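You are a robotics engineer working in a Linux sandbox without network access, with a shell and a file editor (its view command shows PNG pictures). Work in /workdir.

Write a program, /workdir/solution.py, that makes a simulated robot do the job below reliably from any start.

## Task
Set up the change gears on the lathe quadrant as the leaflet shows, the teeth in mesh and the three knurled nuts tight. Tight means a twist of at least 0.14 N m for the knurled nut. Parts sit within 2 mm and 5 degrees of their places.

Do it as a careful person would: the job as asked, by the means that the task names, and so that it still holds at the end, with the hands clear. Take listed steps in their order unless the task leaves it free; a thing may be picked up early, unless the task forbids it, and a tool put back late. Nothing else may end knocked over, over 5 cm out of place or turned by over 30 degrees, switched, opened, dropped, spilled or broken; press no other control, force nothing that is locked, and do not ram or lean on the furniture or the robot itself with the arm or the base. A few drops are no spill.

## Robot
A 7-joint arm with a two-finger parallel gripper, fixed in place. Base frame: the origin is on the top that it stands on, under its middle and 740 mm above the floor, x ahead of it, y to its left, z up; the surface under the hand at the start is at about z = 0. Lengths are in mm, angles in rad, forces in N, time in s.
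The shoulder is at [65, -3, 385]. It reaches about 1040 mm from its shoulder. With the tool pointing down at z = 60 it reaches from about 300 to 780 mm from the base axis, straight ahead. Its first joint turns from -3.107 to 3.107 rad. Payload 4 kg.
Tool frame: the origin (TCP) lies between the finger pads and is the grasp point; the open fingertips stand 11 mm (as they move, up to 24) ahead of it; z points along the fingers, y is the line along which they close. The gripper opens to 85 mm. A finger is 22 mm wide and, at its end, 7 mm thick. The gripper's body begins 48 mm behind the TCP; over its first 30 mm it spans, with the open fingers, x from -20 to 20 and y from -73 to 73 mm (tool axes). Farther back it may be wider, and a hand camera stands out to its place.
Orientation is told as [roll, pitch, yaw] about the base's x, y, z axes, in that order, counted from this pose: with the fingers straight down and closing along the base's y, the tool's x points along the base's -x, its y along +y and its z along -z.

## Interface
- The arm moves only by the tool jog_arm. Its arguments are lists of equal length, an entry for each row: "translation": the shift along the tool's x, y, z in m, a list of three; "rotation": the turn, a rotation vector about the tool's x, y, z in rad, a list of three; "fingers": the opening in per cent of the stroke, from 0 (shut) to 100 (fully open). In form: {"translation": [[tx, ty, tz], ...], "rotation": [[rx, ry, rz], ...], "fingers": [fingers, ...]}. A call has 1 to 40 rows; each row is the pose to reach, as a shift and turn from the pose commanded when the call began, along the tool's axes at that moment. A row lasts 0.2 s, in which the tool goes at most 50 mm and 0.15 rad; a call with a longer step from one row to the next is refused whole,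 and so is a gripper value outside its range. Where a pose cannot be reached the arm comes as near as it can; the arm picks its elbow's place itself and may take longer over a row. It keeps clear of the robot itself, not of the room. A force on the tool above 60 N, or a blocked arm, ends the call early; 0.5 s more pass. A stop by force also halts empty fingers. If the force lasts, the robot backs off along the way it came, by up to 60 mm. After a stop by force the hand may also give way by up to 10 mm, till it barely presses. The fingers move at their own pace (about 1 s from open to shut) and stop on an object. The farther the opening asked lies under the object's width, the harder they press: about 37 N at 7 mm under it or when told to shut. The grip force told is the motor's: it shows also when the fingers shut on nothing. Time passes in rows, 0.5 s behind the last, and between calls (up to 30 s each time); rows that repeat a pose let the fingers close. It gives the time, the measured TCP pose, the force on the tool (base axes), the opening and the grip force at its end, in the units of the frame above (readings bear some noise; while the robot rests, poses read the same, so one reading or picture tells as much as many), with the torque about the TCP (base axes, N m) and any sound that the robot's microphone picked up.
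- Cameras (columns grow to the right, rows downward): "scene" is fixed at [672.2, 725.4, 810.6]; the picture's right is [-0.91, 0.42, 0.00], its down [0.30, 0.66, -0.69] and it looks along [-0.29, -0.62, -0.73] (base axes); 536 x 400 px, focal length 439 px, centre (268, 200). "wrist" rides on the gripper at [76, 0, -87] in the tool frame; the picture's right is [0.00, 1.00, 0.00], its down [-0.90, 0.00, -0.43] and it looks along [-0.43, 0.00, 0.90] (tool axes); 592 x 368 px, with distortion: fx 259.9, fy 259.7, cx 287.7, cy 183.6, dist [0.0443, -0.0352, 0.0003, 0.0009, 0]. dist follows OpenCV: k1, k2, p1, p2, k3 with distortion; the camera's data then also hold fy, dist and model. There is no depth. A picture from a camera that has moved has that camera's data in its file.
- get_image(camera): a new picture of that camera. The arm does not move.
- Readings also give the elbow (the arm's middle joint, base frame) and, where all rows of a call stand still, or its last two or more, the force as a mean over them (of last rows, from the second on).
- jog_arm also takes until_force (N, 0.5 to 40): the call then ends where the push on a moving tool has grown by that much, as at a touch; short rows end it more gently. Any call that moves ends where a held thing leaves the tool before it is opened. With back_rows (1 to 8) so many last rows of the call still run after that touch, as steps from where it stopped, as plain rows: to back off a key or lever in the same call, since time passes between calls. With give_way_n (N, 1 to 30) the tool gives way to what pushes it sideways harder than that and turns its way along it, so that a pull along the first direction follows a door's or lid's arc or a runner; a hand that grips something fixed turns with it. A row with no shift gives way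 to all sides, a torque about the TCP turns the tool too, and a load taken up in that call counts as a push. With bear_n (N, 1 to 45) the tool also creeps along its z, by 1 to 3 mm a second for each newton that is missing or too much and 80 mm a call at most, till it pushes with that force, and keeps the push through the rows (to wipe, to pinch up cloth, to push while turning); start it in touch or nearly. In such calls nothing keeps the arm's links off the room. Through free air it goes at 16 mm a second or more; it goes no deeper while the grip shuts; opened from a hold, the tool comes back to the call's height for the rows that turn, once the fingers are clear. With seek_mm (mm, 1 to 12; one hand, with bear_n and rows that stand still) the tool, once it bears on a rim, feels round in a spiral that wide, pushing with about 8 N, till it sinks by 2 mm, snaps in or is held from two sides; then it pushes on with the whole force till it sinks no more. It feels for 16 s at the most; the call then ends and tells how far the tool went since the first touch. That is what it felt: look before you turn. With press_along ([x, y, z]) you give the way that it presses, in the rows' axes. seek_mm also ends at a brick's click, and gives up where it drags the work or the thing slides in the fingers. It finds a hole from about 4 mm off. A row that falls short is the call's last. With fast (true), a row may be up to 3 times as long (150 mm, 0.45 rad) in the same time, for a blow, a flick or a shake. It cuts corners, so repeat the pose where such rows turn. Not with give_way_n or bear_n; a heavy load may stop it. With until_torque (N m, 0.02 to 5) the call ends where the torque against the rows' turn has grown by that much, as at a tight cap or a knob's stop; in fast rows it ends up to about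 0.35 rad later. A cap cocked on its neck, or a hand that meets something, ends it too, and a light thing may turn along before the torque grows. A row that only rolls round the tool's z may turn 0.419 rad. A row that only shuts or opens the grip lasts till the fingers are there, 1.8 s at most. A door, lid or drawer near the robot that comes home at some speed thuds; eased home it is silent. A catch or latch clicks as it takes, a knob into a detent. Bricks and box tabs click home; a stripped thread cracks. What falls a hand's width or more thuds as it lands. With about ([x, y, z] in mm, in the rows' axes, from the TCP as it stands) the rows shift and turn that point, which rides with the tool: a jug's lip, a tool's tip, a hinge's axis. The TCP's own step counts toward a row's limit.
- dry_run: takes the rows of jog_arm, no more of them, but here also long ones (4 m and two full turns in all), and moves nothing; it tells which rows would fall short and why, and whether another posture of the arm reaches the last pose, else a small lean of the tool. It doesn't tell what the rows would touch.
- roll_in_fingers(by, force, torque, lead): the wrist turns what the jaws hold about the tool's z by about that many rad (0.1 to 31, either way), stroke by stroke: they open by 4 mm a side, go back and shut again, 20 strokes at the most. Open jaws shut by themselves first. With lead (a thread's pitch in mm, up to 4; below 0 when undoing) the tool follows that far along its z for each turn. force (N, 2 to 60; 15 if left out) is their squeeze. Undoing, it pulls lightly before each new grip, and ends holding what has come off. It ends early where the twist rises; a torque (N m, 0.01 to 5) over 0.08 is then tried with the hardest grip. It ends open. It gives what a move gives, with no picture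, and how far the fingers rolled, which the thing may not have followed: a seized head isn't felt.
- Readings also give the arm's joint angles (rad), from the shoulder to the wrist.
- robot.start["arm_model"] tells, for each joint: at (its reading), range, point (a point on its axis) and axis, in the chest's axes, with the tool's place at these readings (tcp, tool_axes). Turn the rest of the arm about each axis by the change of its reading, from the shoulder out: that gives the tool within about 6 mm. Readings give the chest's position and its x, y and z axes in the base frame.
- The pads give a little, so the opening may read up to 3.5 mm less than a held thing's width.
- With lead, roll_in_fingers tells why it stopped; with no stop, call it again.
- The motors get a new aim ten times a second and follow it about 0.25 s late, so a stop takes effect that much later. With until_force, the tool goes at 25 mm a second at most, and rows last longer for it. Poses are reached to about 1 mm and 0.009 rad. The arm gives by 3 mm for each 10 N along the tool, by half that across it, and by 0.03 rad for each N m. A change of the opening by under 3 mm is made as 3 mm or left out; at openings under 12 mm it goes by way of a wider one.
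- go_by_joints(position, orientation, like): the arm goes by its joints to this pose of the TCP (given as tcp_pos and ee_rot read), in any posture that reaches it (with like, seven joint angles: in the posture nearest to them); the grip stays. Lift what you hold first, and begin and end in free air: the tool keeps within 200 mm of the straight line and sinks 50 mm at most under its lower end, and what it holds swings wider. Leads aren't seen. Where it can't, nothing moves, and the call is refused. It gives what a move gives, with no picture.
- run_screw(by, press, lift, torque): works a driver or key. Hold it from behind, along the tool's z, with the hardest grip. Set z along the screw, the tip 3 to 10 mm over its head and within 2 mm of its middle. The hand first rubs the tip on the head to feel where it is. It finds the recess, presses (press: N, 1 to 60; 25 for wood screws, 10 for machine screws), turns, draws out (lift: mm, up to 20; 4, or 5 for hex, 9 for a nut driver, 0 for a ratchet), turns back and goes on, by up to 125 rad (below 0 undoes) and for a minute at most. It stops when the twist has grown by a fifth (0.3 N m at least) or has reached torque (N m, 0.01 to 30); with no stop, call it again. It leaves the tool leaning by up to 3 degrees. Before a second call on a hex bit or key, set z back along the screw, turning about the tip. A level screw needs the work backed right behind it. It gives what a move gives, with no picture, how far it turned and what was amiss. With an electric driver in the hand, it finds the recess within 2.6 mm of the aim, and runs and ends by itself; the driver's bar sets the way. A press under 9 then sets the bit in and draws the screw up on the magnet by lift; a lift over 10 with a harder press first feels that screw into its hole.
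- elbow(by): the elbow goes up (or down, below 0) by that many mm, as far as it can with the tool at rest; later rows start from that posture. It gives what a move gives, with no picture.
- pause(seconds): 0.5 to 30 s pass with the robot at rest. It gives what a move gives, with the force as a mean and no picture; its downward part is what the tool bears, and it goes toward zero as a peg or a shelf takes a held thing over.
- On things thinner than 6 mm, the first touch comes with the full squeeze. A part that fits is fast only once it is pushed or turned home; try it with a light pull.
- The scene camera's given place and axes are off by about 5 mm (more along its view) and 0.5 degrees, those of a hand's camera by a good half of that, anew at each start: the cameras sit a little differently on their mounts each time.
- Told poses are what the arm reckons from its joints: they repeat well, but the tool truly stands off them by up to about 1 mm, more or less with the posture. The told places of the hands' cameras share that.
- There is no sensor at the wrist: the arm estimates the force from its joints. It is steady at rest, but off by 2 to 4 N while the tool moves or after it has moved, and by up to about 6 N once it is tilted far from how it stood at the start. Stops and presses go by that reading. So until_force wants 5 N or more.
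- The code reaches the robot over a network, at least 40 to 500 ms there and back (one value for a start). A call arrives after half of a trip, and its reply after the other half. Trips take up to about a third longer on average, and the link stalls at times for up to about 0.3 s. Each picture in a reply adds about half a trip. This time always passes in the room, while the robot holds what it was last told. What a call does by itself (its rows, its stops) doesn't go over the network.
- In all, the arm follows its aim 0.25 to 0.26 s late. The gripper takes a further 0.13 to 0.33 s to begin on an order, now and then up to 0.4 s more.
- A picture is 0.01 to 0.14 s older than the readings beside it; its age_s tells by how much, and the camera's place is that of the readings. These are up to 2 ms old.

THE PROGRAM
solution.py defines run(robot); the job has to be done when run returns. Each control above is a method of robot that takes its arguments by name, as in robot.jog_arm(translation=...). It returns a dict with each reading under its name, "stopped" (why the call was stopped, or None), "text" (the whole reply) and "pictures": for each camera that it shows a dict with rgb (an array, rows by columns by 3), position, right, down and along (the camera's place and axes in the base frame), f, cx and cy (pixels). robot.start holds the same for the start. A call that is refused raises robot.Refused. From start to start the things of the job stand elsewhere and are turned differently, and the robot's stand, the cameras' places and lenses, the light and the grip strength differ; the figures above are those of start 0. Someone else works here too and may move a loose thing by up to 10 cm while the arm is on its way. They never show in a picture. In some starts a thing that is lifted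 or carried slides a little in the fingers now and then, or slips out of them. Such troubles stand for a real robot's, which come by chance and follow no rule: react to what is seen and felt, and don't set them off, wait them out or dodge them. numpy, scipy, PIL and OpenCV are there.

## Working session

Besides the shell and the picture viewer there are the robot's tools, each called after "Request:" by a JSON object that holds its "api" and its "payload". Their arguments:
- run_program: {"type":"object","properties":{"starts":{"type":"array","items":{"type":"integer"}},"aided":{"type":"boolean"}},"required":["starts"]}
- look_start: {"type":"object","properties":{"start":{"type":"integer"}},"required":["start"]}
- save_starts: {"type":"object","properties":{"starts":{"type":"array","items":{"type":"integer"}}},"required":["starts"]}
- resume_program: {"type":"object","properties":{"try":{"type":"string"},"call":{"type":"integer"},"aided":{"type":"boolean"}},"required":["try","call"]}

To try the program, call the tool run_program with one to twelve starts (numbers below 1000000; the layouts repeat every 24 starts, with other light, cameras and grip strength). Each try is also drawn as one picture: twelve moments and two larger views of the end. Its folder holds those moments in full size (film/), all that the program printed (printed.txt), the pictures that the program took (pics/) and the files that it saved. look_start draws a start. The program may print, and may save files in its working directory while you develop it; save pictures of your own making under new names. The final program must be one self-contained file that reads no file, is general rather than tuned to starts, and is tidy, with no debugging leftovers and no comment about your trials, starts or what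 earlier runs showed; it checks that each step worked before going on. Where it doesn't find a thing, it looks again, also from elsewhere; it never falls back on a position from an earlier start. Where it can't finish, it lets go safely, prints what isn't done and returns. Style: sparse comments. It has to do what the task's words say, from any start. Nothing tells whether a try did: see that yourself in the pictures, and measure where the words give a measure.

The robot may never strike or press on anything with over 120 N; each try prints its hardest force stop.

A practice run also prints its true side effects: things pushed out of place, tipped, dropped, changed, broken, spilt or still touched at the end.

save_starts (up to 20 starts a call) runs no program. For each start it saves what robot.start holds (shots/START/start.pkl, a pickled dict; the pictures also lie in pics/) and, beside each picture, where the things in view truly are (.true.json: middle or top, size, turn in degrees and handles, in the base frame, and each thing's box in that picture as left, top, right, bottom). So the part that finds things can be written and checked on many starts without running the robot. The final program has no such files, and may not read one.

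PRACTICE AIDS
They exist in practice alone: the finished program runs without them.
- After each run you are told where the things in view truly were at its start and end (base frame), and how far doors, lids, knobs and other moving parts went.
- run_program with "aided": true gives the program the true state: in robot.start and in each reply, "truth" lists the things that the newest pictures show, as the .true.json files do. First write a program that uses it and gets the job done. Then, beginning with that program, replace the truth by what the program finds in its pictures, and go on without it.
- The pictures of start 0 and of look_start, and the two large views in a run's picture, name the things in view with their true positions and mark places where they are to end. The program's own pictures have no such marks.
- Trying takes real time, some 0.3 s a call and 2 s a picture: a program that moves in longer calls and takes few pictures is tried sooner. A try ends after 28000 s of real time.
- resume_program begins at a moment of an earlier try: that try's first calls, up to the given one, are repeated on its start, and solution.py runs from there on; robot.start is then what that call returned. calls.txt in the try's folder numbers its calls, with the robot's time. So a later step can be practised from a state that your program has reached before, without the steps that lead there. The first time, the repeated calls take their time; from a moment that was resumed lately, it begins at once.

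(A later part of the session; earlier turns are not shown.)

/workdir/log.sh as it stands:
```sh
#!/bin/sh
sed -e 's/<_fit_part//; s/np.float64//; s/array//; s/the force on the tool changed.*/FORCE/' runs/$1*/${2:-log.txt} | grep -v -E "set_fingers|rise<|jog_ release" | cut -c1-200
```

```bash
cd /workdir; sh log.sh 022_start3 | sed -n '/#108 /,/#262 /p' | grep -v "look_around\|^   on \|height_above" | cut -c1-150
```

```text
  #108 283s go_b go<travel<_insert [298.8 525.2 171.9] f[ 0.2  2.  -0.4] g18.0
  #109 285s go_b go<travel<_insert [298.2 524.6 121. ] f[-0.9  2.4 -0.5] g18.0
   DROP at [ 46.93 -29.76  85.45]
the keyed bush isn't in the fingers (test); trying again
  #114 294s go_b go<look_at<recover [285.4 495.9 189.5] f[-1.5  2.2 -1.3] g84.8
   spot_stray False 0.1s
  #122 317s go_b go<look_at<examine [441.4 487.2  63.5] f[-0.4  1.9 -1.4] g84.8
   measure keyed bush [466.97 514.55   0.  ] -94.8 0.59 0.55 (([0.97, 0.55]), (-0.8))
  #124 326s go_b go<travel<line_up [467.1 514.2 128.4] f[0.2 2.5 0.9] g84.8
  #125 328s go_b go<travel<line_up [466.9 514.4  78.3] f[0.2 0.7 0.5] g84.8
   measure keyed bush [466.52 514.13   0.  ] -92.4 0.66 0.71 (([0.52, 0.13]), (1.6))
  #127 329s jog_ take<pick [466.8 514.4  78.1] f[ 0.2  1.3 -0.1] g34.8
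  #128 332s jog_ take<pick [466.7 513.8  36.1] f[-0.8  1.5 -0.6] g34.0
  #130 336s jog_ pick [466.7 514.   78. ] f[ 0.   1.3 -0.6] g18.0
  #131 343s go_b go<travel<insert [237.5 520.6 165.8] f[-0.2  1.7  0. ] g18.0
  #132 344s go_b go<travel<insert [237.4 520.7 116.3] f[-0.2  0.1  0.7] g18.0
   fit_in_hand [-0.26  0.09 -0.06] [0.   0.04 1.81] 0.1s
  #134 346s jog_ bring<insert<_insert [237.  520.5 106.6] f[0.2 1.3 0.2] g18.0
  #135 350s jog_ bring<slide_down<insert<_insert [237.3 521.1  61.8] f[-1.1 -0.6  3.6] g18.0
  #136 351s jog_ bring<insert<_insert [237.3 521.1  61.8] f[-0.7  0.4  0.7] g18.0
STEP ('keyed bush', 'right', 26.0) 370
  #146 380s go_b go<look_at<examine [-77.2 333.4  71.9] f[-0.7  1.5  0.6] g85.2
   measure keyed bush [-126.88  312.82    0.  ] -125.8 0.37 0.03
  #148 390s go_b go<look_at<examine [-131.9  364.7  114.2] f[-0.2  1.4  2.1] g85.2
  #149 392s go_b go<look_at<examine [-132.3  364.3   63.6] f[-1.4  0.6  1.8] g85.2
  #151 394s go_b go<look_at<examine [-28.8 337.5  64.1] f[-0.4  1.   1.7] g85.2
   locate keyed bush q[-405.89  120.94   16.27] tilt 10 fit 0.71 true d[-336.3  -164.9   -23.73] tilt 0 0.4s
   REFUSED go_by_joints it found no way there; nothing moved
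  #153 399s go_b swing<go [-20.2 375.7  59. ] f[-0.1  0.6  0.2] g85.2
   REFUSED go_by_joints it found no way there; nothing moved
  #154 402s go_b swing<swing [-55.1 354.5  66. ] f[0.1 1.8 0. ] g85.2
   REFUSED go_by_joints it found no way there; nothing moved
   REFUSED go_by_joints it found no way there; nothing moved
   REFUSED go_by_joints it found no way there; nothing moved
   REFUSED go_by_joints it found no way there; nothing moved
found no way there; trying again
  #157 416s go_b go<look_at<examine [-82.5 332.7  74.2] f[-0.3  0.5  1.3] g85.2
   measure keyed bush [-125.49  311.3     2.5 ] -163.2 0.35 0.02
  #159 425s go_b go<look_at<examine [-138.   362.9  116.1] f[-0.4  1.5  1.3] g85.2
  #160 428s go_b go<look_at<examine [-138.   362.8   66.3] f[-0.5  1.2  1.8] g85.2
  #162 430s go_b go<look_at<examine [-34.5 337.5  66.6] f[-0.6  2.4  1.4] g85.2
   locate keyed bush q[-405.15  121.43   15.89] tilt 8 fit 0.70 true d[-336.12 -164.03  -24.11] tilt 0 0.4s
   REFUSED go_by_joints it found no way there; nothing moved
  #164 434s go_b swing<go [-39.  373.4  61.1] f[-0.2  1.3  0.9] g85.2
   REFUSED go_by_joints it found no way there; nothing moved
  #165 436s go_b swing<swing [-71.6 355.4  69.9] f[-0.4  1.2  0.2] g85.2
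   REFUSED go_by_joints it found no way there; nothing moved
   REFUSED go_by_joints it found no way there; nothing moved
   REFUSED go_by_joints it found no way there; nothing moved
   REFUSED go_by_joints it found no way there; nothing moved
found no way there; trying again
  #168 452s go_b go<look_at<examine [-81.8 333.9  73.9] f[-0.7  0.9  0.1] g85.2
   measure keyed bush [-125.74  312.24    2.04] 51.8 0.37 0.04
  #170 461s go_b go<look_at<examine [-137.   363.4  116.2] f[-0.6  1.3  1.6] g85.2
  #171 464s go_b go<look_at<examine [-137.4  364.    66.3] f[-1.8  2.3  2.3] g85.2
  #173 466s go_b go<look_at<examine [-33.4 338.6  65.8] f[-1.   1.   1.9] g85.2
   locate keyed bush q[-405.58  120.75   16.29] tilt 10 fit 0.71 true d[-335.94 -164.82  -23.71] tilt 0 0.4s
   REFUSED go_by_joints it found no way there; nothing moved
  #175 471s go_b swing<go [ 17.2 398.   66.9] f[0.6 1.8 0. ] g85.2
   REFUSED go_by_joints it found no way there; nothing moved
  #176 473s go_b swing<swing [-30.6 370.7  89.8] f[ 0.2  0.8 -0.7] g85.2
   REFUSED go_by_joints it found no way there; nothing moved
   REFUSED go_by_joints it found no way there; nothing moved
  #178 476s go_b swing<go [-79.4 342.9 113. ] f[-1.2  1.1 -0.1] g85.2
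   REFUSED go_by_joints it found no way there; nothing moved
  #179 478s go_b swing<swing [-104.5  329.2   94.8] f[0.4 0.4 0.1] g85.2
   REFUSED go_by_joints it found no way there; nothing moved
found no way there; trying again
  #181 490s go_b go<look_at<examine [-81.6 332.3  74.6] f[-0.4  0.1  0.1] g85.2
   measure keyed bush [-126.24  309.78    2.52] -1.2 0.34 0.03
  #183 499s go_b go<look_at<examine [-137.2  362.8  116.4] f[-0.7  0.6  2. ] g85.2
  #184 502s go_b go<look_at<examine [-136.6  362.8   66.4] f[-1.3  2.   1.5] g85.2
   REFUSED go_by_joints it found no way there; nothing moved
  #186 507s go_b swing<go [-33.2 391.9 108.8] f[-0.4  1.4 -0.3] g85.2
   REFUSED go_by_joints it found no way there; nothing moved
   REFUSED go_by_joints it found no way there; nothing moved
  #187 511s go_b go<look_at<examine [-33.5 337.8  66.9] f[-0.4  1.3  1.6] g85.2
   locate keyed bush q[-405.41  119.82   16.39] tilt 11 fit 0.72 true d[-335.16 -165.36  -23.61] tilt 0 0.4s
   REFUSED go_by_joints it found no way there; nothing moved
  #189 516s go_b swing<go [-42.4 367.   58. ] f[-0.5  2.1  1.8] g85.2
   REFUSED go_by_joints it found no way there; nothing moved
  #190 518s go_b swing<swing [-74.9 350.6  66. ] f[0.  0.7 1.4] g85.2
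   REFUSED go_by_joints it found no way there; nothing moved
   REFUSED go_by_joints it found no way there; nothing moved
   REFUSED go_by_joints it found no way there; nothing moved
   REFUSED go_by_joints it found no way there; nothing moved
found no way there; trying again
  #193 528s go_b go<look_at<examine [-81.6 332.1  74.6] f[0.1 0.2 1.4] g85.2
   measure keyed bush [-125.57  312.15    2.64] -147.7 0.35 0.03
  #195 537s go_b go<look_at<examine [-136.9  362.4  116.8] f[-0.8  1.2  1.2] g85.2
  #196 540s go_b go<look_at<examine [-136.7  362.7   66.7] f[-0.8  0.7  1.7] g85.2
   REFUSED go_by_joints it found no way there; nothing moved
  #198 545s go_b swing<go [-32.4 394.5 109.5] f[-0.4  2.7  0.6] g85.2
   REFUSED go_by_joints it found no way there; nothing moved
   REFUSED go_by_joints it found no way there; nothing moved
  #199 548s go_b go<look_at<examine [-34.5 337.   66.3] f[-1.5  1.4  1.8] g85.2
   locate keyed bush q[-405.67  121.09   16.  ] tilt 9 fit 0.70 true d[-336.25 -164.65  -24.  ] tilt 0 0.4s
   REFUSED go_by_joints it found no way there; nothing moved
  #201 553s go_b swing<go [-40.  368.9  56.6] f[0.3 0.8 1.3] g85.2
   REFUSED go_by_joints it found no way there; nothing moved
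  #202 556s go_b swing<swing [-74.1 352.4  65.1] f[0.2 1.3 0.1] g85.2
   REFUSED go_by_joints it found no way there; nothing moved
   REFUSED go_by_joints it found no way there; nothing moved
   REFUSED go_by_joints it found no way there; nothing moved
   REFUSED go_by_joints it found no way there; nothing moved
found no way there; trying again
  #205 572s go_b go<look_at<examine [-83.3 333.4  73.8] f[-0.2  0.5  2.5] g85.2
   measure keyed bush [-126.15  312.66    2.17] -28.7 0.36 0.04
  #207 582s go_b go<look_at<examine [-138.3  363.5  116.1] f[-1.4  1.5  2.4] g85.2
  #208 585s go_b go<look_at<examine [-138.2  363.2   66.3] f[-1.1  2.3  2.3] g85.2
   REFUSED go_by_joints it found no way there; nothing moved
  #210 590s go_b swing<go [-32.9 395.2 108.9] f[-0.1  1.8  0.8] g85.2
   REFUSED go_by_joints it found no way there; nothing moved
   REFUSED go_by_joints it found no way there; nothing moved
  #211 594s go_b go<look_at<examine [-34.7 338.9  66.4] f[-2.2  1.4  1.7] g85.2
   locate keyed bush q[-405.44  120.96   16.34] tilt 11 fit 0.71 true d[-335.99 -164.58  -23.66] tilt 0 0.4s
   REFUSED go_by_joints it found no way there; nothing moved
  #213 599s go_b swing<go [ 19.  382.9  69.1] f[-0.2  2.4  0. ] g85.2
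   REFUSED go_by_joints it found no way there; nothing moved
  #214 601s go_b swing<swing [-25.2 357.7  90.5] f[ 0.4  1.5 -0.8] g85.2
   REFUSED go_by_joints it found no way there; nothing moved
  #216 605s go_b go<travel<line_up [-125.1  315.5   77.7] f[-0.1  0.5  0.6] g85.2
  #217 608s jog_ take<pick [-125.2  315.7   77.8] f[-0.1  0.5  0.5] g44.4
  #218 610s jog_ take<pick [-126.   315.5   36.4] f[-0.5  1.4  1.3] g44.4
  #220 615s jog_ pick [-125.6  315.7   77.9] f[0.4 1.6 0.2] g20.8
  #221 617s go_b go<put_down [-45.  412.1  99.6] f[5.1 4.1 3.7] g0.0 stopped: the held thing left the tool; the commanded pose is now the measured one
the keyed bush isn't in the fingers; trying again
  #225 631s go_b go<look_at<recover [-26.5 388.4 188.4] f[-0.9  1.7  1.9] g85.2
   spot_stray False 0.1s
   REFUSED go_by_joints it found no way there; nothing moved
   REFUSED go_by_joints it found no way there; nothing moved
  #233 659s go_b swing<swing [ 33.2 450.4 111.2] f[0.1 2.4 0.4] g85.2
   REFUSED go_by_joints it found no way there; nothing moved
  #234 663s go_b go<look_at<examine [ 33.4 450.6 161. ] f[0.8 2.7 0.1] g85.2
   REFUSED go_by_joints it found no way there; nothing moved
   REFUSED go_by_joints it found no way there; nothing moved
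   REFUSED go_by_joints it found no way there; nothing moved
   REFUSED go_by_joints it found no way there; nothing moved
   REFUSED go_by_joints it found no way there; nothing moved
   REFUSED go_by_joints it found no way there; nothing moved
   REFUSED go_by_joints it found no way there; nothing moved
   REFUSED go_by_joints it found no way there; nothing moved
   REFUSED go_by_joints it found no way there; nothing moved
   REFUSED go_by_joints it found no way there; nothing moved
   REFUSED go_by_joints it found no way there; nothing moved
   REFUSED go_by_joints it found no way there; nothing moved
   REFUSED go_by_joints it found no way there; nothing moved
   REFUSED go_by_joints it found no way there; nothing moved
   REFUSED go_by_joints it found no way there; nothing moved
  #235 680s go_b go<look_at<examine [-197.5  290.2   64. ] f[-0.3  1.6  1.9] g85.2
   measure keyed bush [-194.13  240.49    0.  ] -153.2 0.36 0.1
   REFUSED go_by_joints it found no way there; nothing moved
   REFUSED go_by_joints it found no way there; nothing moved
   REFUSED go_by_joints it found no way there; nothing moved
  #237 683s go_b go<look_at<examine [-116.7  319.    64.1] f[-1.3  0.6  2.1] g85.2
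   REFUSED go_by_joints it found no way there; nothing moved
   REFUSED go_by_joints it found no way there; nothing moved
   REFUSED go_by_joints it found no way there; nothing moved
   REFUSED go_by_joints it found no way there; nothing moved
   REFUSED go_by_joints it found no way there; nothing moved
  #239 687s go_b swing<swing [-148.1  302.3  109.6] f[0.1 0.7 2.1] g85.2
   REFUSED go_by_joints it found no way there; nothing moved
   REFUSED go_by_joints it found no way there; nothing moved
   REFUSED go_by_joints it found no way there; nothing moved
   REFUSED go_by_joints it found no way there; nothing moved
   REFUSED go_by_joints it found no way there; nothing moved
  #240 690s go_b swing<go [-184.6  263.6  109.9] f[-1.1  0.6  1.1] g85.2
   REFUSED go_by_joints it found no way there; nothing moved
   REFUSED go_by_joints it found no way there; nothing moved
   REFUSED go_by_joints it found no way there; nothing moved
   REFUSED go_by_joints it found no way there; nothing moved
   REFUSED go_by_joints it found no way there; nothing moved
   REFUSED go_by_joints it found no way there; nothing moved
   REFUSED go_by_joints it found no way there; nothing moved
   REFUSED go_by_joints it found no way there; nothing moved
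   REFUSED go_by_joints it found no way there; nothing moved
   REFUSED go_by_joints it found no way there; nothing moved
   REFUSED go_by_joints it found no way there; nothing moved
   REFUSED go_by_joints it found no way there; nothing moved
   REFUSED go_by_joints it found no way there; nothing moved
   REFUSED go_by_joints it found no way there; nothing moved
   locate keyed bush q[-499.99  120.57   16.35] tilt 11 fit 0.72 true d[-402.52 -231.75  -23.65] tilt 0 0.3s
   REFUSED go_by_joints it found no way there; nothing moved
   REFUSED go_by_joints it found no way there; nothing moved
   REFUSED go_by_joints it found no way there; nothing moved
   REFUSED go_by_joints it found no way there; nothing moved
   REFUSED go_by_joints it found no way there; nothing moved
   REFUSED go_by_joints it found no way there; nothing moved
found no way there; trying again
   REFUSED go_by_joints it found no way there; nothing moved
   REFUSED go_by_joints it found no way there; nothing moved
   REFUSED go_by_joints it found no way there; nothing moved
   REFUSED go_by_joints it found no way there; nothing moved
   REFUSED go_by_joints it found no way there; nothing moved
   REFUSED go_by_joints it found no way there; nothing moved
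   REFUSED go_by_joints it found no way there; nothing moved
   REFUSED go_by_joints it found no way there; nothing moved
   REFUSED go_by_joints it found no way there; nothing moved
   REFUSED go_by_joints it found no way there; nothing moved
   REFUSED go_by_joints it found no way there; nothing moved
   REFUSED go_by_joints it found no way there; nothing moved
   REFUSED go_by_joints it found no way there; nothing moved
   REFUSED go_by_joints it found no way there; nothing moved
   REFUSED go_by_joints it found no way there; nothing moved
  #243 710s go_b go<look_at<examine [-196.1  287.3   66.6] f[-0.6  1.2  1.9] g85.2
   measure keyed bush [-190.63  243.07    0.  ] 62.2 0.36 0.1
   REFUSED go_by_joints it found no way there; nothing moved
   REFUSED go_by_joints it found no way there; nothing moved
   REFUSED go_by_joints it found no way there; nothing moved
  #245 713s go_b go<look_at<examine [-118.1  317.9   63.8] f[0.1 1.1 2. ] g85.2
   REFUSED go_by_joints it found no way there; nothing moved
   REFUSED go_by_joints it found no way there; nothing moved
   REFUSED go_by_joints it found no way there; nothing moved
   REFUSED go_by_joints it found no way there; nothing moved
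   REFUSED go_by_joints it found no way there; nothing moved
  #247 717s go_b swing<swing [-149.7  301.1  108.9] f[-0.2  1.2  2.3] g85.2
   REFUSED go_by_joints it found no way there; nothing moved
   REFUSED go_by_joints it found no way there; nothing moved
   REFUSED go_by_joints it found no way there; nothing moved
   REFUSED go_by_joints it found no way there; nothing moved
   REFUSED go_by_joints it found no way there; nothing moved
  #248 720s go_b swing<go [-185.   262.6  109.6] f[-0.6  1.3  1.9] g85.2
   REFUSED go_by_joints it found no way there; nothing moved
   REFUSED go_by_joints it found no way there; nothing moved
   REFUSED go_by_joints it found no way there; nothing moved
< truncated lines 227-708 >
...no way there; nothing moved
   REFUSED go_by_joints it found no way there; nothing moved
   REFUSED go_by_joints it found no way there; nothing moved
found no way there; trying again
   REFUSED go_by_joints it found no way there; nothing moved
   REFUSED go_by_joints it found no way there; nothing moved
   REFUSED go_by_joints it found no way there; nothing moved
   REFUSED go_by_joints it found no way there; nothing moved
   REFUSED go_by_joints it found no way there; nothing moved
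   REFUSED go_by_joints it found no way there; nothing moved
   REFUSED go_by_joints it found no way there; nothing moved
   REFUSED go_by_joints it found no way there; nothing moved
   REFUSED go_by_joints it found no way there; nothing moved
   REFUSED go_by_joints it found no way there; nothing moved
   REFUSED go_by_joints it found no way there; nothing moved
   REFUSED go_by_joints it found no way there; nothing moved
   REFUSED go_by_joints it found no way there; nothing moved
   REFUSED go_by_joints it found no way there; nothing moved
   REFUSED go_by_joints it found no way there; nothing moved
   REFUSED go_by_joints it found no way there; nothing moved
   REFUSED go_by_joints it found no way there; nothing moved
   REFUSED go_by_joints it found no way there; nothing moved
  #317 993s go_b go<look_at<examine [-197.4  286.9   66. ] f[-0.9  0.7  2.7] g85.2
   measure keyed bush [-194.12  239.59    0.  ] -154.9 0.36 0.1
   REFUSED go_by_joints it found no way there; nothing moved
   REFUSED go_by_joints it found no way there; nothing moved
   REFUSED go_by_joints it found no way there; nothing moved
  #319 996s go_b go<look_at<examine [-117.7  317.7   63.6] f[-0.5  1.3  3.3] g85.2
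   REFUSED go_by_joints it found no way there; nothing moved
   REFUSED go_by_joints it found no way there; nothing moved
   REFUSED go_by_joints it found no way there; nothing moved
   REFUSED go_by_joints it found no way there; nothing moved
   REFUSED go_by_joints it found no way there; nothing moved
  #321 1000s go_b swing<swing [-149.8  301.8  109.3] f[-1.4  1.6  2.5] g85.2
   REFUSED go_by_joints it found no way there; nothing moved
   REFUSED go_by_joints it found no way there; nothing moved
   REFUSED go_by_joints it found no way there; nothing moved
   REFUSED go_by_joints it found no way there; nothing moved
   REFUSED go_by_joints it found no way there; nothing moved
  #322 1004s go_b swing<go [-185.6  262.5  109.4] f[-0.1  0.3  2.5] g85.2
   REFUSED go_by_joints it found no way there; nothing moved
   REFUSED go_by_joints it found no way there; nothing moved
   REFUSED go_by_joints it found no way there; nothing moved
   REFUSED go_by_joints it found no way there; nothing moved
   REFUSED go_by_joints it found no way there; nothing moved
   REFUSED go_by_joints it found no way there; nothing moved
   REFUSED go_by_joints it found no way there; nothing moved
   REFUSED go_by_joints it found no way there; nothing moved
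   REFUSED go_by_joints it found no way there; nothing moved
   REFUSED go_by_joints it found no way there; nothing moved
   REFUSED go_by_joints it found no way there; nothing moved
   REFUSED go_by_joints it found no way there; nothing moved
   REFUSED go_by_joints it found no way there; nothing moved
   REFUSED go_by_joints it found no way there; nothing moved
   locate keyed bush q[-500.68  120.5    16.16] tilt 10 fit 0.71 true d[-402.96 -232.29  -23.84] tilt 0 0.2s
   REFUSED go_by_joints it found no way there; nothing moved
   REFUSED go_by_joints it found no way there; nothing moved
   REFUSED go_by_joints it found no way there; nothing moved
   REFUSED go_by_joints it found no way there; nothing moved
   REFUSED go_by_joints it found no way there; nothing moved
   REFUSED go_by_joints it found no way there; nothing moved
found no way there; trying again
   REFUSED go_by_joints it found no way there; nothing moved
   REFUSED go_by_joints it found no way there; nothing moved
   REFUSED go_by_joints it found no way there; nothing moved
   REFUSED go_by_joints it found no way there; nothing moved
   REFUSED go_by_joints it found no way there; nothing moved
   REFUSED go_by_joints it found no way there; nothing moved
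   REFUSED go_by_joints it found no way there; nothing moved
   REFUSED go_by_joints it found no way there; nothing moved
   REFUSED go_by_joints it found no way there; nothing moved
   REFUSED go_by_joints it found no way there; nothing moved
   REFUSED go_by_joints it found no way there; nothing moved
   REFUSED go_by_joints it found no way there; nothing moved
   REFUSED go_by_joints it found no way there; nothing moved
   REFUSED go_by_joints it found no way there; nothing moved
   REFUSED go_by_joints it found no way there; nothing moved
   REFUSED go_by_joints it found no way there; nothing moved
   REFUSED go_by_joints it found no way there; nothing moved
   REFUSED go_by_joints it found no way there; nothing moved
  #325 1024s go_b go<look_at<examine [-197.3  286.9   66.4] f[-0.8  0.8  2.8] g85.2
   measure keyed bush [-191.12  243.08    0.  ] 58.7 0.37 0.09
   REFUSED go_by_joints it found no way there; nothing moved
   REFUSED go_by_joints it found no way there; nothing moved
   REFUSED go_by_joints it found no way there; nothing moved
  #327 1027s go_b go<look_at<examine [-118.3  317.9   64.4] f[-0.3  2.2  2.1] g85.2
   REFUSED go_by_joints it found no way there; nothing moved
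   REFUSED go_by_joints it found no way there; nothing moved
   REFUSED go_by_joints it found no way there; nothing moved
  #329 1030s go_b go<look_at<examine [-117.8  317.9  114.3] f[-0.4  0.8  2.2] g85.2
   REFUSED go_by_joints it found no way there; nothing moved
  #330 1032s go_b swing<go [-183.8  265.8  110.7] f[0.5 2.3 2.9] g85.2
   REFUSED go_by_joints it found no way there; nothing moved
  #331 1034s go_b swing<swing [-205.9  236.6  107.4] f[-0.6  1.2  3. ] g85.2
   REFUSED go_by_joints it found no way there; nothing moved
   REFUSED go_by_joints it found no way there; nothing moved
   REFUSED go_by_joints it found no way there; nothing moved
   REFUSED go_by_joints it found no way there; nothing moved
   REFUSED go_by_joints it found no way there; nothing moved
   REFUSED go_by_joints it found no way there; nothing moved
   REFUSED go_by_joints it found no way there; nothing moved
   REFUSED go_by_joints it found no way there; nothing moved
   REFUSED go_by_joints it found no way there; nothing moved
   REFUSED go_by_joints it found no way there; nothing moved
   REFUSED go_by_joints it found no way there; nothing moved
   REFUSED go_by_joints it found no way there; nothing moved
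   REFUSED go_by_joints it found no way there; nothing moved
   REFUSED go_by_joints it found no way there; nothing moved
   REFUSED go_by_joints it found no way there; nothing moved
   REFUSED go_by_joints it found no way there; nothing moved
   REFUSED go_by_joints it found no way there; nothing moved
   REFUSED go_by_joints it found no way there; nothing moved
   REFUSED go_by_joints it found no way there; nothing moved
   locate keyed bush q[-500.79  120.38   16.1 ] tilt 9 fit 0.72 true d[-402.95 -232.46  -23.9 ] tilt 0 0.3s
   REFUSED go_by_joints it found no way there; nothing moved
   REFUSED go_by_joints it found no way there; nothing moved
   REFUSED go_by_joints it found no way there; nothing moved
   REFUSED go_by_joints it found no way there; nothing moved
   REFUSED go_by_joints it found no way there; nothing moved
   REFUSED go_by_joints it found no way there; nothing moved
found no way there; trying again
   REFUSED go_by_joints it found no way there; nothing moved
   REFUSED go_by_joints it found no way there; nothing moved
   REFUSED go_by_joints it found no way there; nothing moved
   REFUSED go_by_joints it found no way there; nothing moved
   REFUSED go_by_joints it found no way there; nothing moved
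   REFUSED go_by_joints it found no way there; nothing moved
   REFUSED go_by_joints it found no way there; nothing moved
   REFUSED go_by_joints it found no way there; nothing moved
   REFUSED go_by_joints it found no way there; nothing moved
   REFUSED go_by_joints it found no way there; nothing moved
   REFUSED go_by_joints it found no way there; nothing moved
   REFUSED go_by_joints it found no way there; nothing moved
   REFUSED go_by_joints it found no way there; nothing moved
   REFUSED go_by_joints it found no way there; nothing moved
   REFUSED go_by_joints it found no way there; nothing moved
   REFUSED go_by_joints it found no way there; nothing moved
   REFUSED go_by_joints it found no way there; nothing moved
   REFUSED go_by_joints it found no way there; nothing moved
  #334 1056s go_b go<look_at<examine [-197.9  287.2   66. ] f[0.2 1.  2.8] g85.2
   measure keyed bush [-195.87  241.05    0.  ] -162.3 0.33 0.08
   REFUSED go_by_joints it found no way there; nothing moved
   REFUSED go_by_joints it found no way there; nothing moved
   REFUSED go_by_joints it found no way there; nothing moved
  #336 1059s go_b go<look_at<examine [-118.   317.8   63.4] f[-0.7  1.2  2.1] g85.2
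   REFUSED go_by_joints it found no way there; nothing moved
   REFUSED go_by_joints it found no way there; nothing moved
   REFUSED go_by_joints it found no way there; nothing moved
   REFUSED go_by_joints it found no way there; nothing moved
   REFUSED go_by_joints it found no way there; nothing moved
  #338 1062s go_b swing<swing [-149.2  302.1  108.8] f[-0.5  1.4  2.5] g85.2
   REFUSED go_by_joints it found no way there; nothing moved
   REFUSED go_by_joints it found no way there; nothing moved
   REFUSED go_by_joints it found no way there; nothing moved
   REFUSED go_by_joints it found no way there; nothing moved
   REFUSED go_by_joints it found no way there; nothing moved
  #339 1065s go_b swing<go [-184.4  263.8  109.3] f[-0.9  1.7  2.3] g85.2
   REFUSED go_by_joints it found no way there; nothing moved
   REFUSED go_by_joints it found no way there; nothing moved
   REFUSED go_by_joints it found no way there; nothing moved
   REFUSED go_by_joints it found no way there; nothing moved
   REFUSED go_by_joints it found no way there; nothing moved
   REFUSED go_by_joints it found no way there; nothing moved
   REFUSED go_by_joints it found no way there; nothing moved
   REFUSED go_by_joints it found no way there; nothing moved
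   REFUSED go_by_joints it found no way there; nothing moved
   REFUSED go_by_joints it found no way there; nothing moved
   REFUSED go_by_joints it found no way there; nothing moved
   REFUSED go_by_joints it found no way there; nothing moved
   REFUSED go_by_joints it found no way there; nothing moved
   REFUSED go_by_joints it found no way there; nothing moved
   locate keyed bush q[-500.78  120.24   16.11] tilt 9 fit 0.71 true d[-402.85 -232.55  -23.89] tilt 0 0.2s
   REFUSED go_by_joints it found no way there; nothing moved
   REFUSED go_by_joints it found no way there; nothing moved
   REFUSED go_by_joints it found no way there; nothing moved
   REFUSED go_by_joints it found no way there; nothing moved
   REFUSED go_by_joints it found no way there; nothing moved
   REFUSED go_by_joints it found no way there; nothing moved
found no way there; trying again
   REFUSED go_by_joints it found no way there; nothing moved
   REFUSED go_by_joints it found no way there; nothing moved
   REFUSED go_by_joints it found no way there; nothing moved
   REFUSED go_by_joints it found no way there; nothing moved
   REFUSED go_by_joints it found no way there; nothing moved
   REFUSED go_by_joints it found no way there; nothing moved
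   REFUSED go_by_joints it found no way there; nothing moved
   REFUSED go_by_joints it found no way there; nothing moved
   REFUSED go_by_joints it found no way there; nothing moved
   REFUSED go_by_joints it found no way there; nothing moved
   REFUSED go_by_joints it found no way there; nothing moved
   REFUSED go_by_joints it found no way there; nothing moved
   REFUSED go_by_joints it found no way there; nothing moved
   REFUSED go_by_joints it found no way there; nothing moved
   REFUSED go_by_joints it found no way there; nothing moved
   REFUSED go_by_joints it found no way there; nothing moved
   REFUSED go_by_joints it found no way there; nothing moved
   REFUSED go_by_joints it found no way there; nothing moved
  #342 1086s go_b go<look_at<examine [-197.6  286.5   65.9] f[0.  0.5 2.5] g85.2
   measure keyed bush [-193.74  239.58    0.  ] -151.8 0.35 0.11
   REFUSED go_by_joints it found no way there; nothing moved
   REFUSED go_by_joints it found no way there; nothing moved
   REFUSED go_by_joints it found no way there; nothing moved
  #344 1090s go_b go<look_at<examine [-117.5  318.    63.4] f[-1.   0.9  3.8] g85.2
   REFUSED go_by_joints it found no way there; nothing moved
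   REFUSED go_by_joints it found no way there; nothing moved
   REFUSED go_by_joints it found no way there; nothing moved
   REFUSED go_by_joints it found no way there; nothing moved
   REFUSED go_by_joints it found no way there; nothing moved
  #346 1093s go_b swing<swing [-149.8  302.6  108.4] f[0.1 1.7 2.1] g85.2
   REFUSED go_by_joints it found no way there; nothing moved
   REFUSED go_by_joints it found no way there; nothing moved
   REFUSED go_by_joints it found no way there; nothing moved
   REFUSED go_by_joints it found no way there; nothing moved
   REFUSED go_by_joints it found no way there; nothing moved
  #347 1096s go_b swing<go [-184.5  263.5  109.2] f[0.2 1.8 2.7] g85.2
   REFUSED go_by_joints it found no way there; nothing moved
   REFUSED go_by_joints it found no way there; nothing moved
   REFUSED go_by_joints it found no way there; nothing moved
   REFUSED go_by_joints it found no way there; nothing moved
   REFUSED go_by_joints it found no way there; nothing moved
   REFUSED go_by_joints it found no way there; nothing moved
   REFUSED go_by_joints it found no way there; nothing moved
   REFUSED go_by_joints it found no way there; nothing moved
   REFUSED go_by_joints it found no way there; nothing moved
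   REFUSED go_by_joints it found no way there; nothing moved
   REFUSED go_by_joints it found no way there; nothing moved
   REFUSED go_by_joints it found no way there; nothing moved
   REFUSED go_by_joints it found no way there; nothing moved
   REFUSED go_by_joints it found no way there; nothing moved
   locate keyed bush q[-500.81  120.34   16.15] tilt 10 fit 0.71 true d[-402.94 -232.5   -23.85] tilt 0 0.2s
   REFUSED go_by_joints it found no way there; nothing moved
   REFUSED go_by_joints it found no way there; nothing moved
   REFUSED go_by_joints it found no way there; nothing moved
   REFUSED go_by_joints it found no way there; nothing moved
   REFUSED go_by_joints it found no way there; nothing moved
   REFUSED go_by_joints it found no way there; nothing moved
found no way there; trying again
Stopped: the keyed bush wouldn't go on. Not fitted: keyed bush (right stud), black iron gear (middle stud), bright steel gear (left stud), red spacing
```

```bash
cd /workdir && sh log.sh 022_start6 | sed -n '/#670 /,/#697 /p' | grep -v "look_around\|^   on " | cut -c1-150; grep -E "locate|spot_stray|DROP" runs/022_start6/log.txt | cut -c1-120 | head -50
```

```text
   DROP at [-26.7  -36.68  98.84]
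   spot_stray [-80.  -77.5   6. ] 0.1s
   locate keyed bush q[-82.14 -79.    14.06] tilt 0 fit 0.94 true d[ 0.51 -0.4   0.06] tilt 0 0.4s
   DROP at [ 17.94 -40.36  84.59]
   spot_stray [-17.5 -65.    6. ] 0.1s
   locate keyed bush q[-16.75 -65.19  14.11] tilt 0 fit 0.84 true d[0.59 0.24 0.11] tilt 0 0.4s
   DROP at [-84.65  -6.37  97.22]
   spot_stray [-102.5  -22.5   62. ] 0.1s
   locate keyed bush q[-86.25 -49.05  13.94] tilt 114 fit 0.00 true d[-58.26  -9.28 -26.06] tilt 0 0.4s
   DROP at [39.41  8.82 96.91]
   spot_stray [-97.5  95.   58. ] 0.1s
   locate black iron gear q[-123.15  114.8    21.61] tilt 35 fit 0.71 true d[ 2.22 -7.15 15.61] tilt 180 0.2s
   spot_stray [-2.5  7.5 46. ] 0.1s
   locate bright steel gear q[-1.88  7.49 53.43] tilt 31 fit 0.76 true d[-0.59  0.24 -2.57] tilt 22 0.2s
   spot_stray [-22.5 -92.5  50. ] 0.1s
   locate bright steel gear q[ -31.55 -122.08    8.36] tilt 6 fit 0.89 true d[0.95 0.37 2.36] tilt 0 0.2s
   DROP at [41.54 39.98 84.4 ]
   spot_stray [42.5 40.  14. ] 0.1s
   locate red spacing collar q[42.98 38.91 15.25] tilt 10 fit 0.84 true d[0.37 0.84 1.25] tilt 180 0.2s
   spot_stray False 0.1s
   DROP at [-0.84 27.82 87.58]
   spot_stray False 0.1s
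   DROP at [ 17.48 -45.68  80.94]
   spot_stray [ 22.5 -95.    6. ] 0.1s
   locate brown fiber gear q[ 22.14 -68.13  14.26] tilt 18 fit 0.79 true d[3.06 3.71 5.26] tilt 9 0.2s
   DROP at [-31.67 -30.4   95.  ]
   spot_stray False 0.1s
   locate red spacing collar q[  36.42 -232.81   14.92] tilt 89 fit 0.93 true d[-0.03 -0.04  0.92] tilt 90 0.2s
   DROP at [69.33 -3.07 84.86]
   spot_stray False 0.1s
   DROP at [26.08  7.06 89.6 ]
   spot_stray [27.5  7.5 66. ] 0.1s
   locate knurled nut q[26.82  8.27 64.27] tilt 18 fit 0.72 true d[-0.71  1.54  3.27] tilt 2 0.2s
   spot_stray False 0.1s
   DROP at [-1.11 -2.94 92.46]
   spot_stray [-60.  -57.5  10. ] 0.1s
   locate knurled nut q[-58.89 -55.03  13.09] tilt 34 fit 0.93 true d[0.9  0.18 0.09] tilt 31 0.2s
```

```bash
cd /workdir && wc -l src/*.py && cat build.sh && cat src/a_base.py
```

```text
  169 src/a_base.py
  106 src/b_view.py
  282 src/c_fit.py
  249 src/d_bench.py
  196 src/e_arm.py
  179 src/f_plan.py
  480 src/g_job.py
  138 src/z_debug.py
 1799 total
#!/bin/sh
# build.sh [hookfile] : dev build ; build.sh final : clean build
cd /workdir; cat src/[a-y]_*.py > core.py
if [ "$1" = final ]; then cp core.py solution.py; exit; fi
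cat core.py src/z_debug.py > solution.py
echo "HOOK = r'''" >> solution.py; [ -n "$1" ] && cat "$1" >> solution.py; echo "'''" >> solution.py
"""Sets up the change gears on the lathe quadrant, in the order of the leaflet.

Lengths are in mm, angles in rad. The hand's orientation is told by `side`, the
heading of the side that carries its camera, and `lean`, by which the fingers
point towards that heading instead of straight down.
"""
import functools
import itertools
import re
from dataclasses import dataclass, field

import cv2
import numpy as np
from scipy.optimize import least_squares
from scipy.spatial.transform import Rotation

UP = np.array([0.0, 0.0, 1.0])
FINGERS_DOWN = np.diag([-1.0, 1.0, -1.0])
CAMERA_AT = np.array([76.2, 0.0, -86.9])
CAMERA_AXES = Rotation.from_rotvec([-0.349, -0.349, 1.5423]).as_matrix()
STROKE = 85.0
STAND = ((-116, 116), (-121, 221), (70, 104))
STAND_MARGIN = 22.0

# The quadrant's frame: origin under the middle of its plate, the label towards -y.
PLATE = np.array([90.0, 47.0])
STUDS = {"left": (-51.05, -0.9), "middle": (0.1, 10.05), "right": (47.15, -5.25)}
STUD_TIP, THREAD_START = 63.6, 61.5
BUSH_SEAT, LOWER_SEAT, UPPER_SEAT, NUT_SEAT = 26.0, 30.0, 42.0, 55.0
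PITCH = 1.25
NUT_TORQUE, LEAST_TORQUE = 0.2, 0.17
ABOVE_STUDS = 80.0
KEY_PLAY = 0.05
# Where the camera stands to inspect the quadrant: how far aside, how high, and the hand's possible leans.
STATIONS = ((0, 198, (0.0, 0.2)), (58, 230, (0.44, 0.22, 0.0)), (-58, 230, (0.44, 0.22, 0.0)))


@dataclass(frozen=True)
class Kind:
    name: str
    height: float
    bore: float
    radius: float
    reach: float
    grip_height: float = 1.5
    teeth: int = 0


def gear(name, teeth):
    return Kind(name, 12.0, 9.35, teeth + 2.0, teeth + 2.0, teeth=teeth)


BUSH = Kind("keyed bush", 28.0, 6.15, 9.0, 14.0, grip_height=12.0)
COLLAR = Kind("red spacing collar", 12.0, 9.4, 14.85, 14.85)
NUT = Kind("knurled nut", 16.0, 4.75, 11.55, 12.0, grip_height=3.0)
BLACK = gear("black iron gear", 28)
STEEL = gear("bright steel gear", 24)
BRASS = gear("yellow brass gear", 22)
BROWN = gear("brown fiber gear", 27)
KINDS = (BUSH, COLLAR, NUT, BLACK, STEEL, BRASS, BROWN)

STEPS = ([(BUSH, stud, BUSH_SEAT) for stud in STUDS]
         + [(BLACK, "middle", LOWER_SEAT), (STEEL, "left", LOWER_SEAT), (COLLAR, "right", LOWER_SEAT),
            (BRASS, "middle", UPPER_SEAT), (BROWN, "right", UPPER_SEAT), (COLLAR, "left", UPPER_SEAT)]
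         + [(NUT, stud, NUT_SEAT) for stud in STUDS])


# ---------------------------------------------------------------- geometry

def wrap(angle):
    return (angle + np.pi) % (2 * np.pi) - np.pi


def heading(angle):
    angle = np.asarray(angle, float)
    return np.stack([np.cos(angle), np.sin(angle), np.zeros_like(angle)], -1)


def bearing(vector):
    return float(np.arctan2(vector[1], vector[0]))


def turned(vector):
    return Rotation.from_rotvec(vector).as_matrix()


def spin(angle):
    c, s = np.cos(angle), np.sin(angle)
    return np.array([[c, -s, 0], [s, c, 0], [0, 0, 1.0]])


def nod(angle):
    c, s = np.cos(angle), np.sin(angle)
    return np.array([[c, 0, s], [0, 1.0, 0], [-s, 0, c]])


def hand_axes(side, lean=0.0):
    return spin(side) @ nod(-lean) @ np.diag([1.0, -1.0, -1.0])


def unit(vectors):
    return vectors / (np.linalg.norm(vectors, axis=-1, keepdims=True) + 1e-9)


def shortest_turn(start, end):
    return turned(unit(np.cross(start, end) + [1e-6, 0, 0]) * np.arccos(np.clip(start @ end, -1, 1)))


def lattice(*axes):
    return np.stack(np.meshgrid(*axes, indexing="ij"), -1).astype(float)


def full_turn(count):
    return np.arange(count) * 2 * np.pi / count


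@dataclass
class Pose:
    at: np.ndarray
    axes: np.ndarray = field(default_factory=lambda: np.eye(3))

    def __matmul__(self, other):
        return Pose(self.at + self.axes @ other.at, self.axes @ other.axes)

    def inverse(self):
        return Pose(-self.axes.T @ self.at, self.axes.T)

    def outer(self, points):
        return np.asarray(points, float) @ self.axes.T + self.at

    def inner(self, points):
        return (np.asarray(points, float) - self.at) @ self.axes

    def shifted(self, by):
        return Pose(self.at + by, self.axes)

    def spun(self, angle):
        return Pose(self.at, self.axes @ spin(angle))

    @property
    def tilt(self):
        return float(np.arccos(np.clip(self.axes[2, 2], -1, 1)))

    def near(self, other, distance, angle=np.pi):
        turn = Rotation.from_matrix(self.axes.T @ other.axes).magnitude()
        return np.linalg.norm(self.at - other.at) < distance and turn <= angle

    @property
    def yaw(self):
        return bearing(self.axes[:, 0])


def tool_pose(reading):
    axes = Rotation.from_euler("xyz", reading["ee_rot"]).as_matrix() @ FINGERS_DOWN
    return Pose(np.array(reading["tcp_pos"], float), axes)


def fingertip(gap):
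    """How far the fingertips stand ahead of the TCP."""
    return np.sqrt(57.15 ** 2 - (gap / 2 - 5.8) ** 2) - 32.8


def finger_boxes(gap):
    """Boxes (x, y and z ranges in the tool frame) around the finger on the +y side."""
    tip, face = fingertip(gap), gap / 2
    return [((-11, 11), (face, face + 7.5), (tip - 38, tip)),
            ((-8, 8), (face + 7, face + 15), (tip - 40, tip - 6)),
            ((-14, 14), (face + 1, face + 26), (tip - 62, tip - 34)),
            ((-20, 20), (0, max(face + 31, 64)), (-78, -48))]
```

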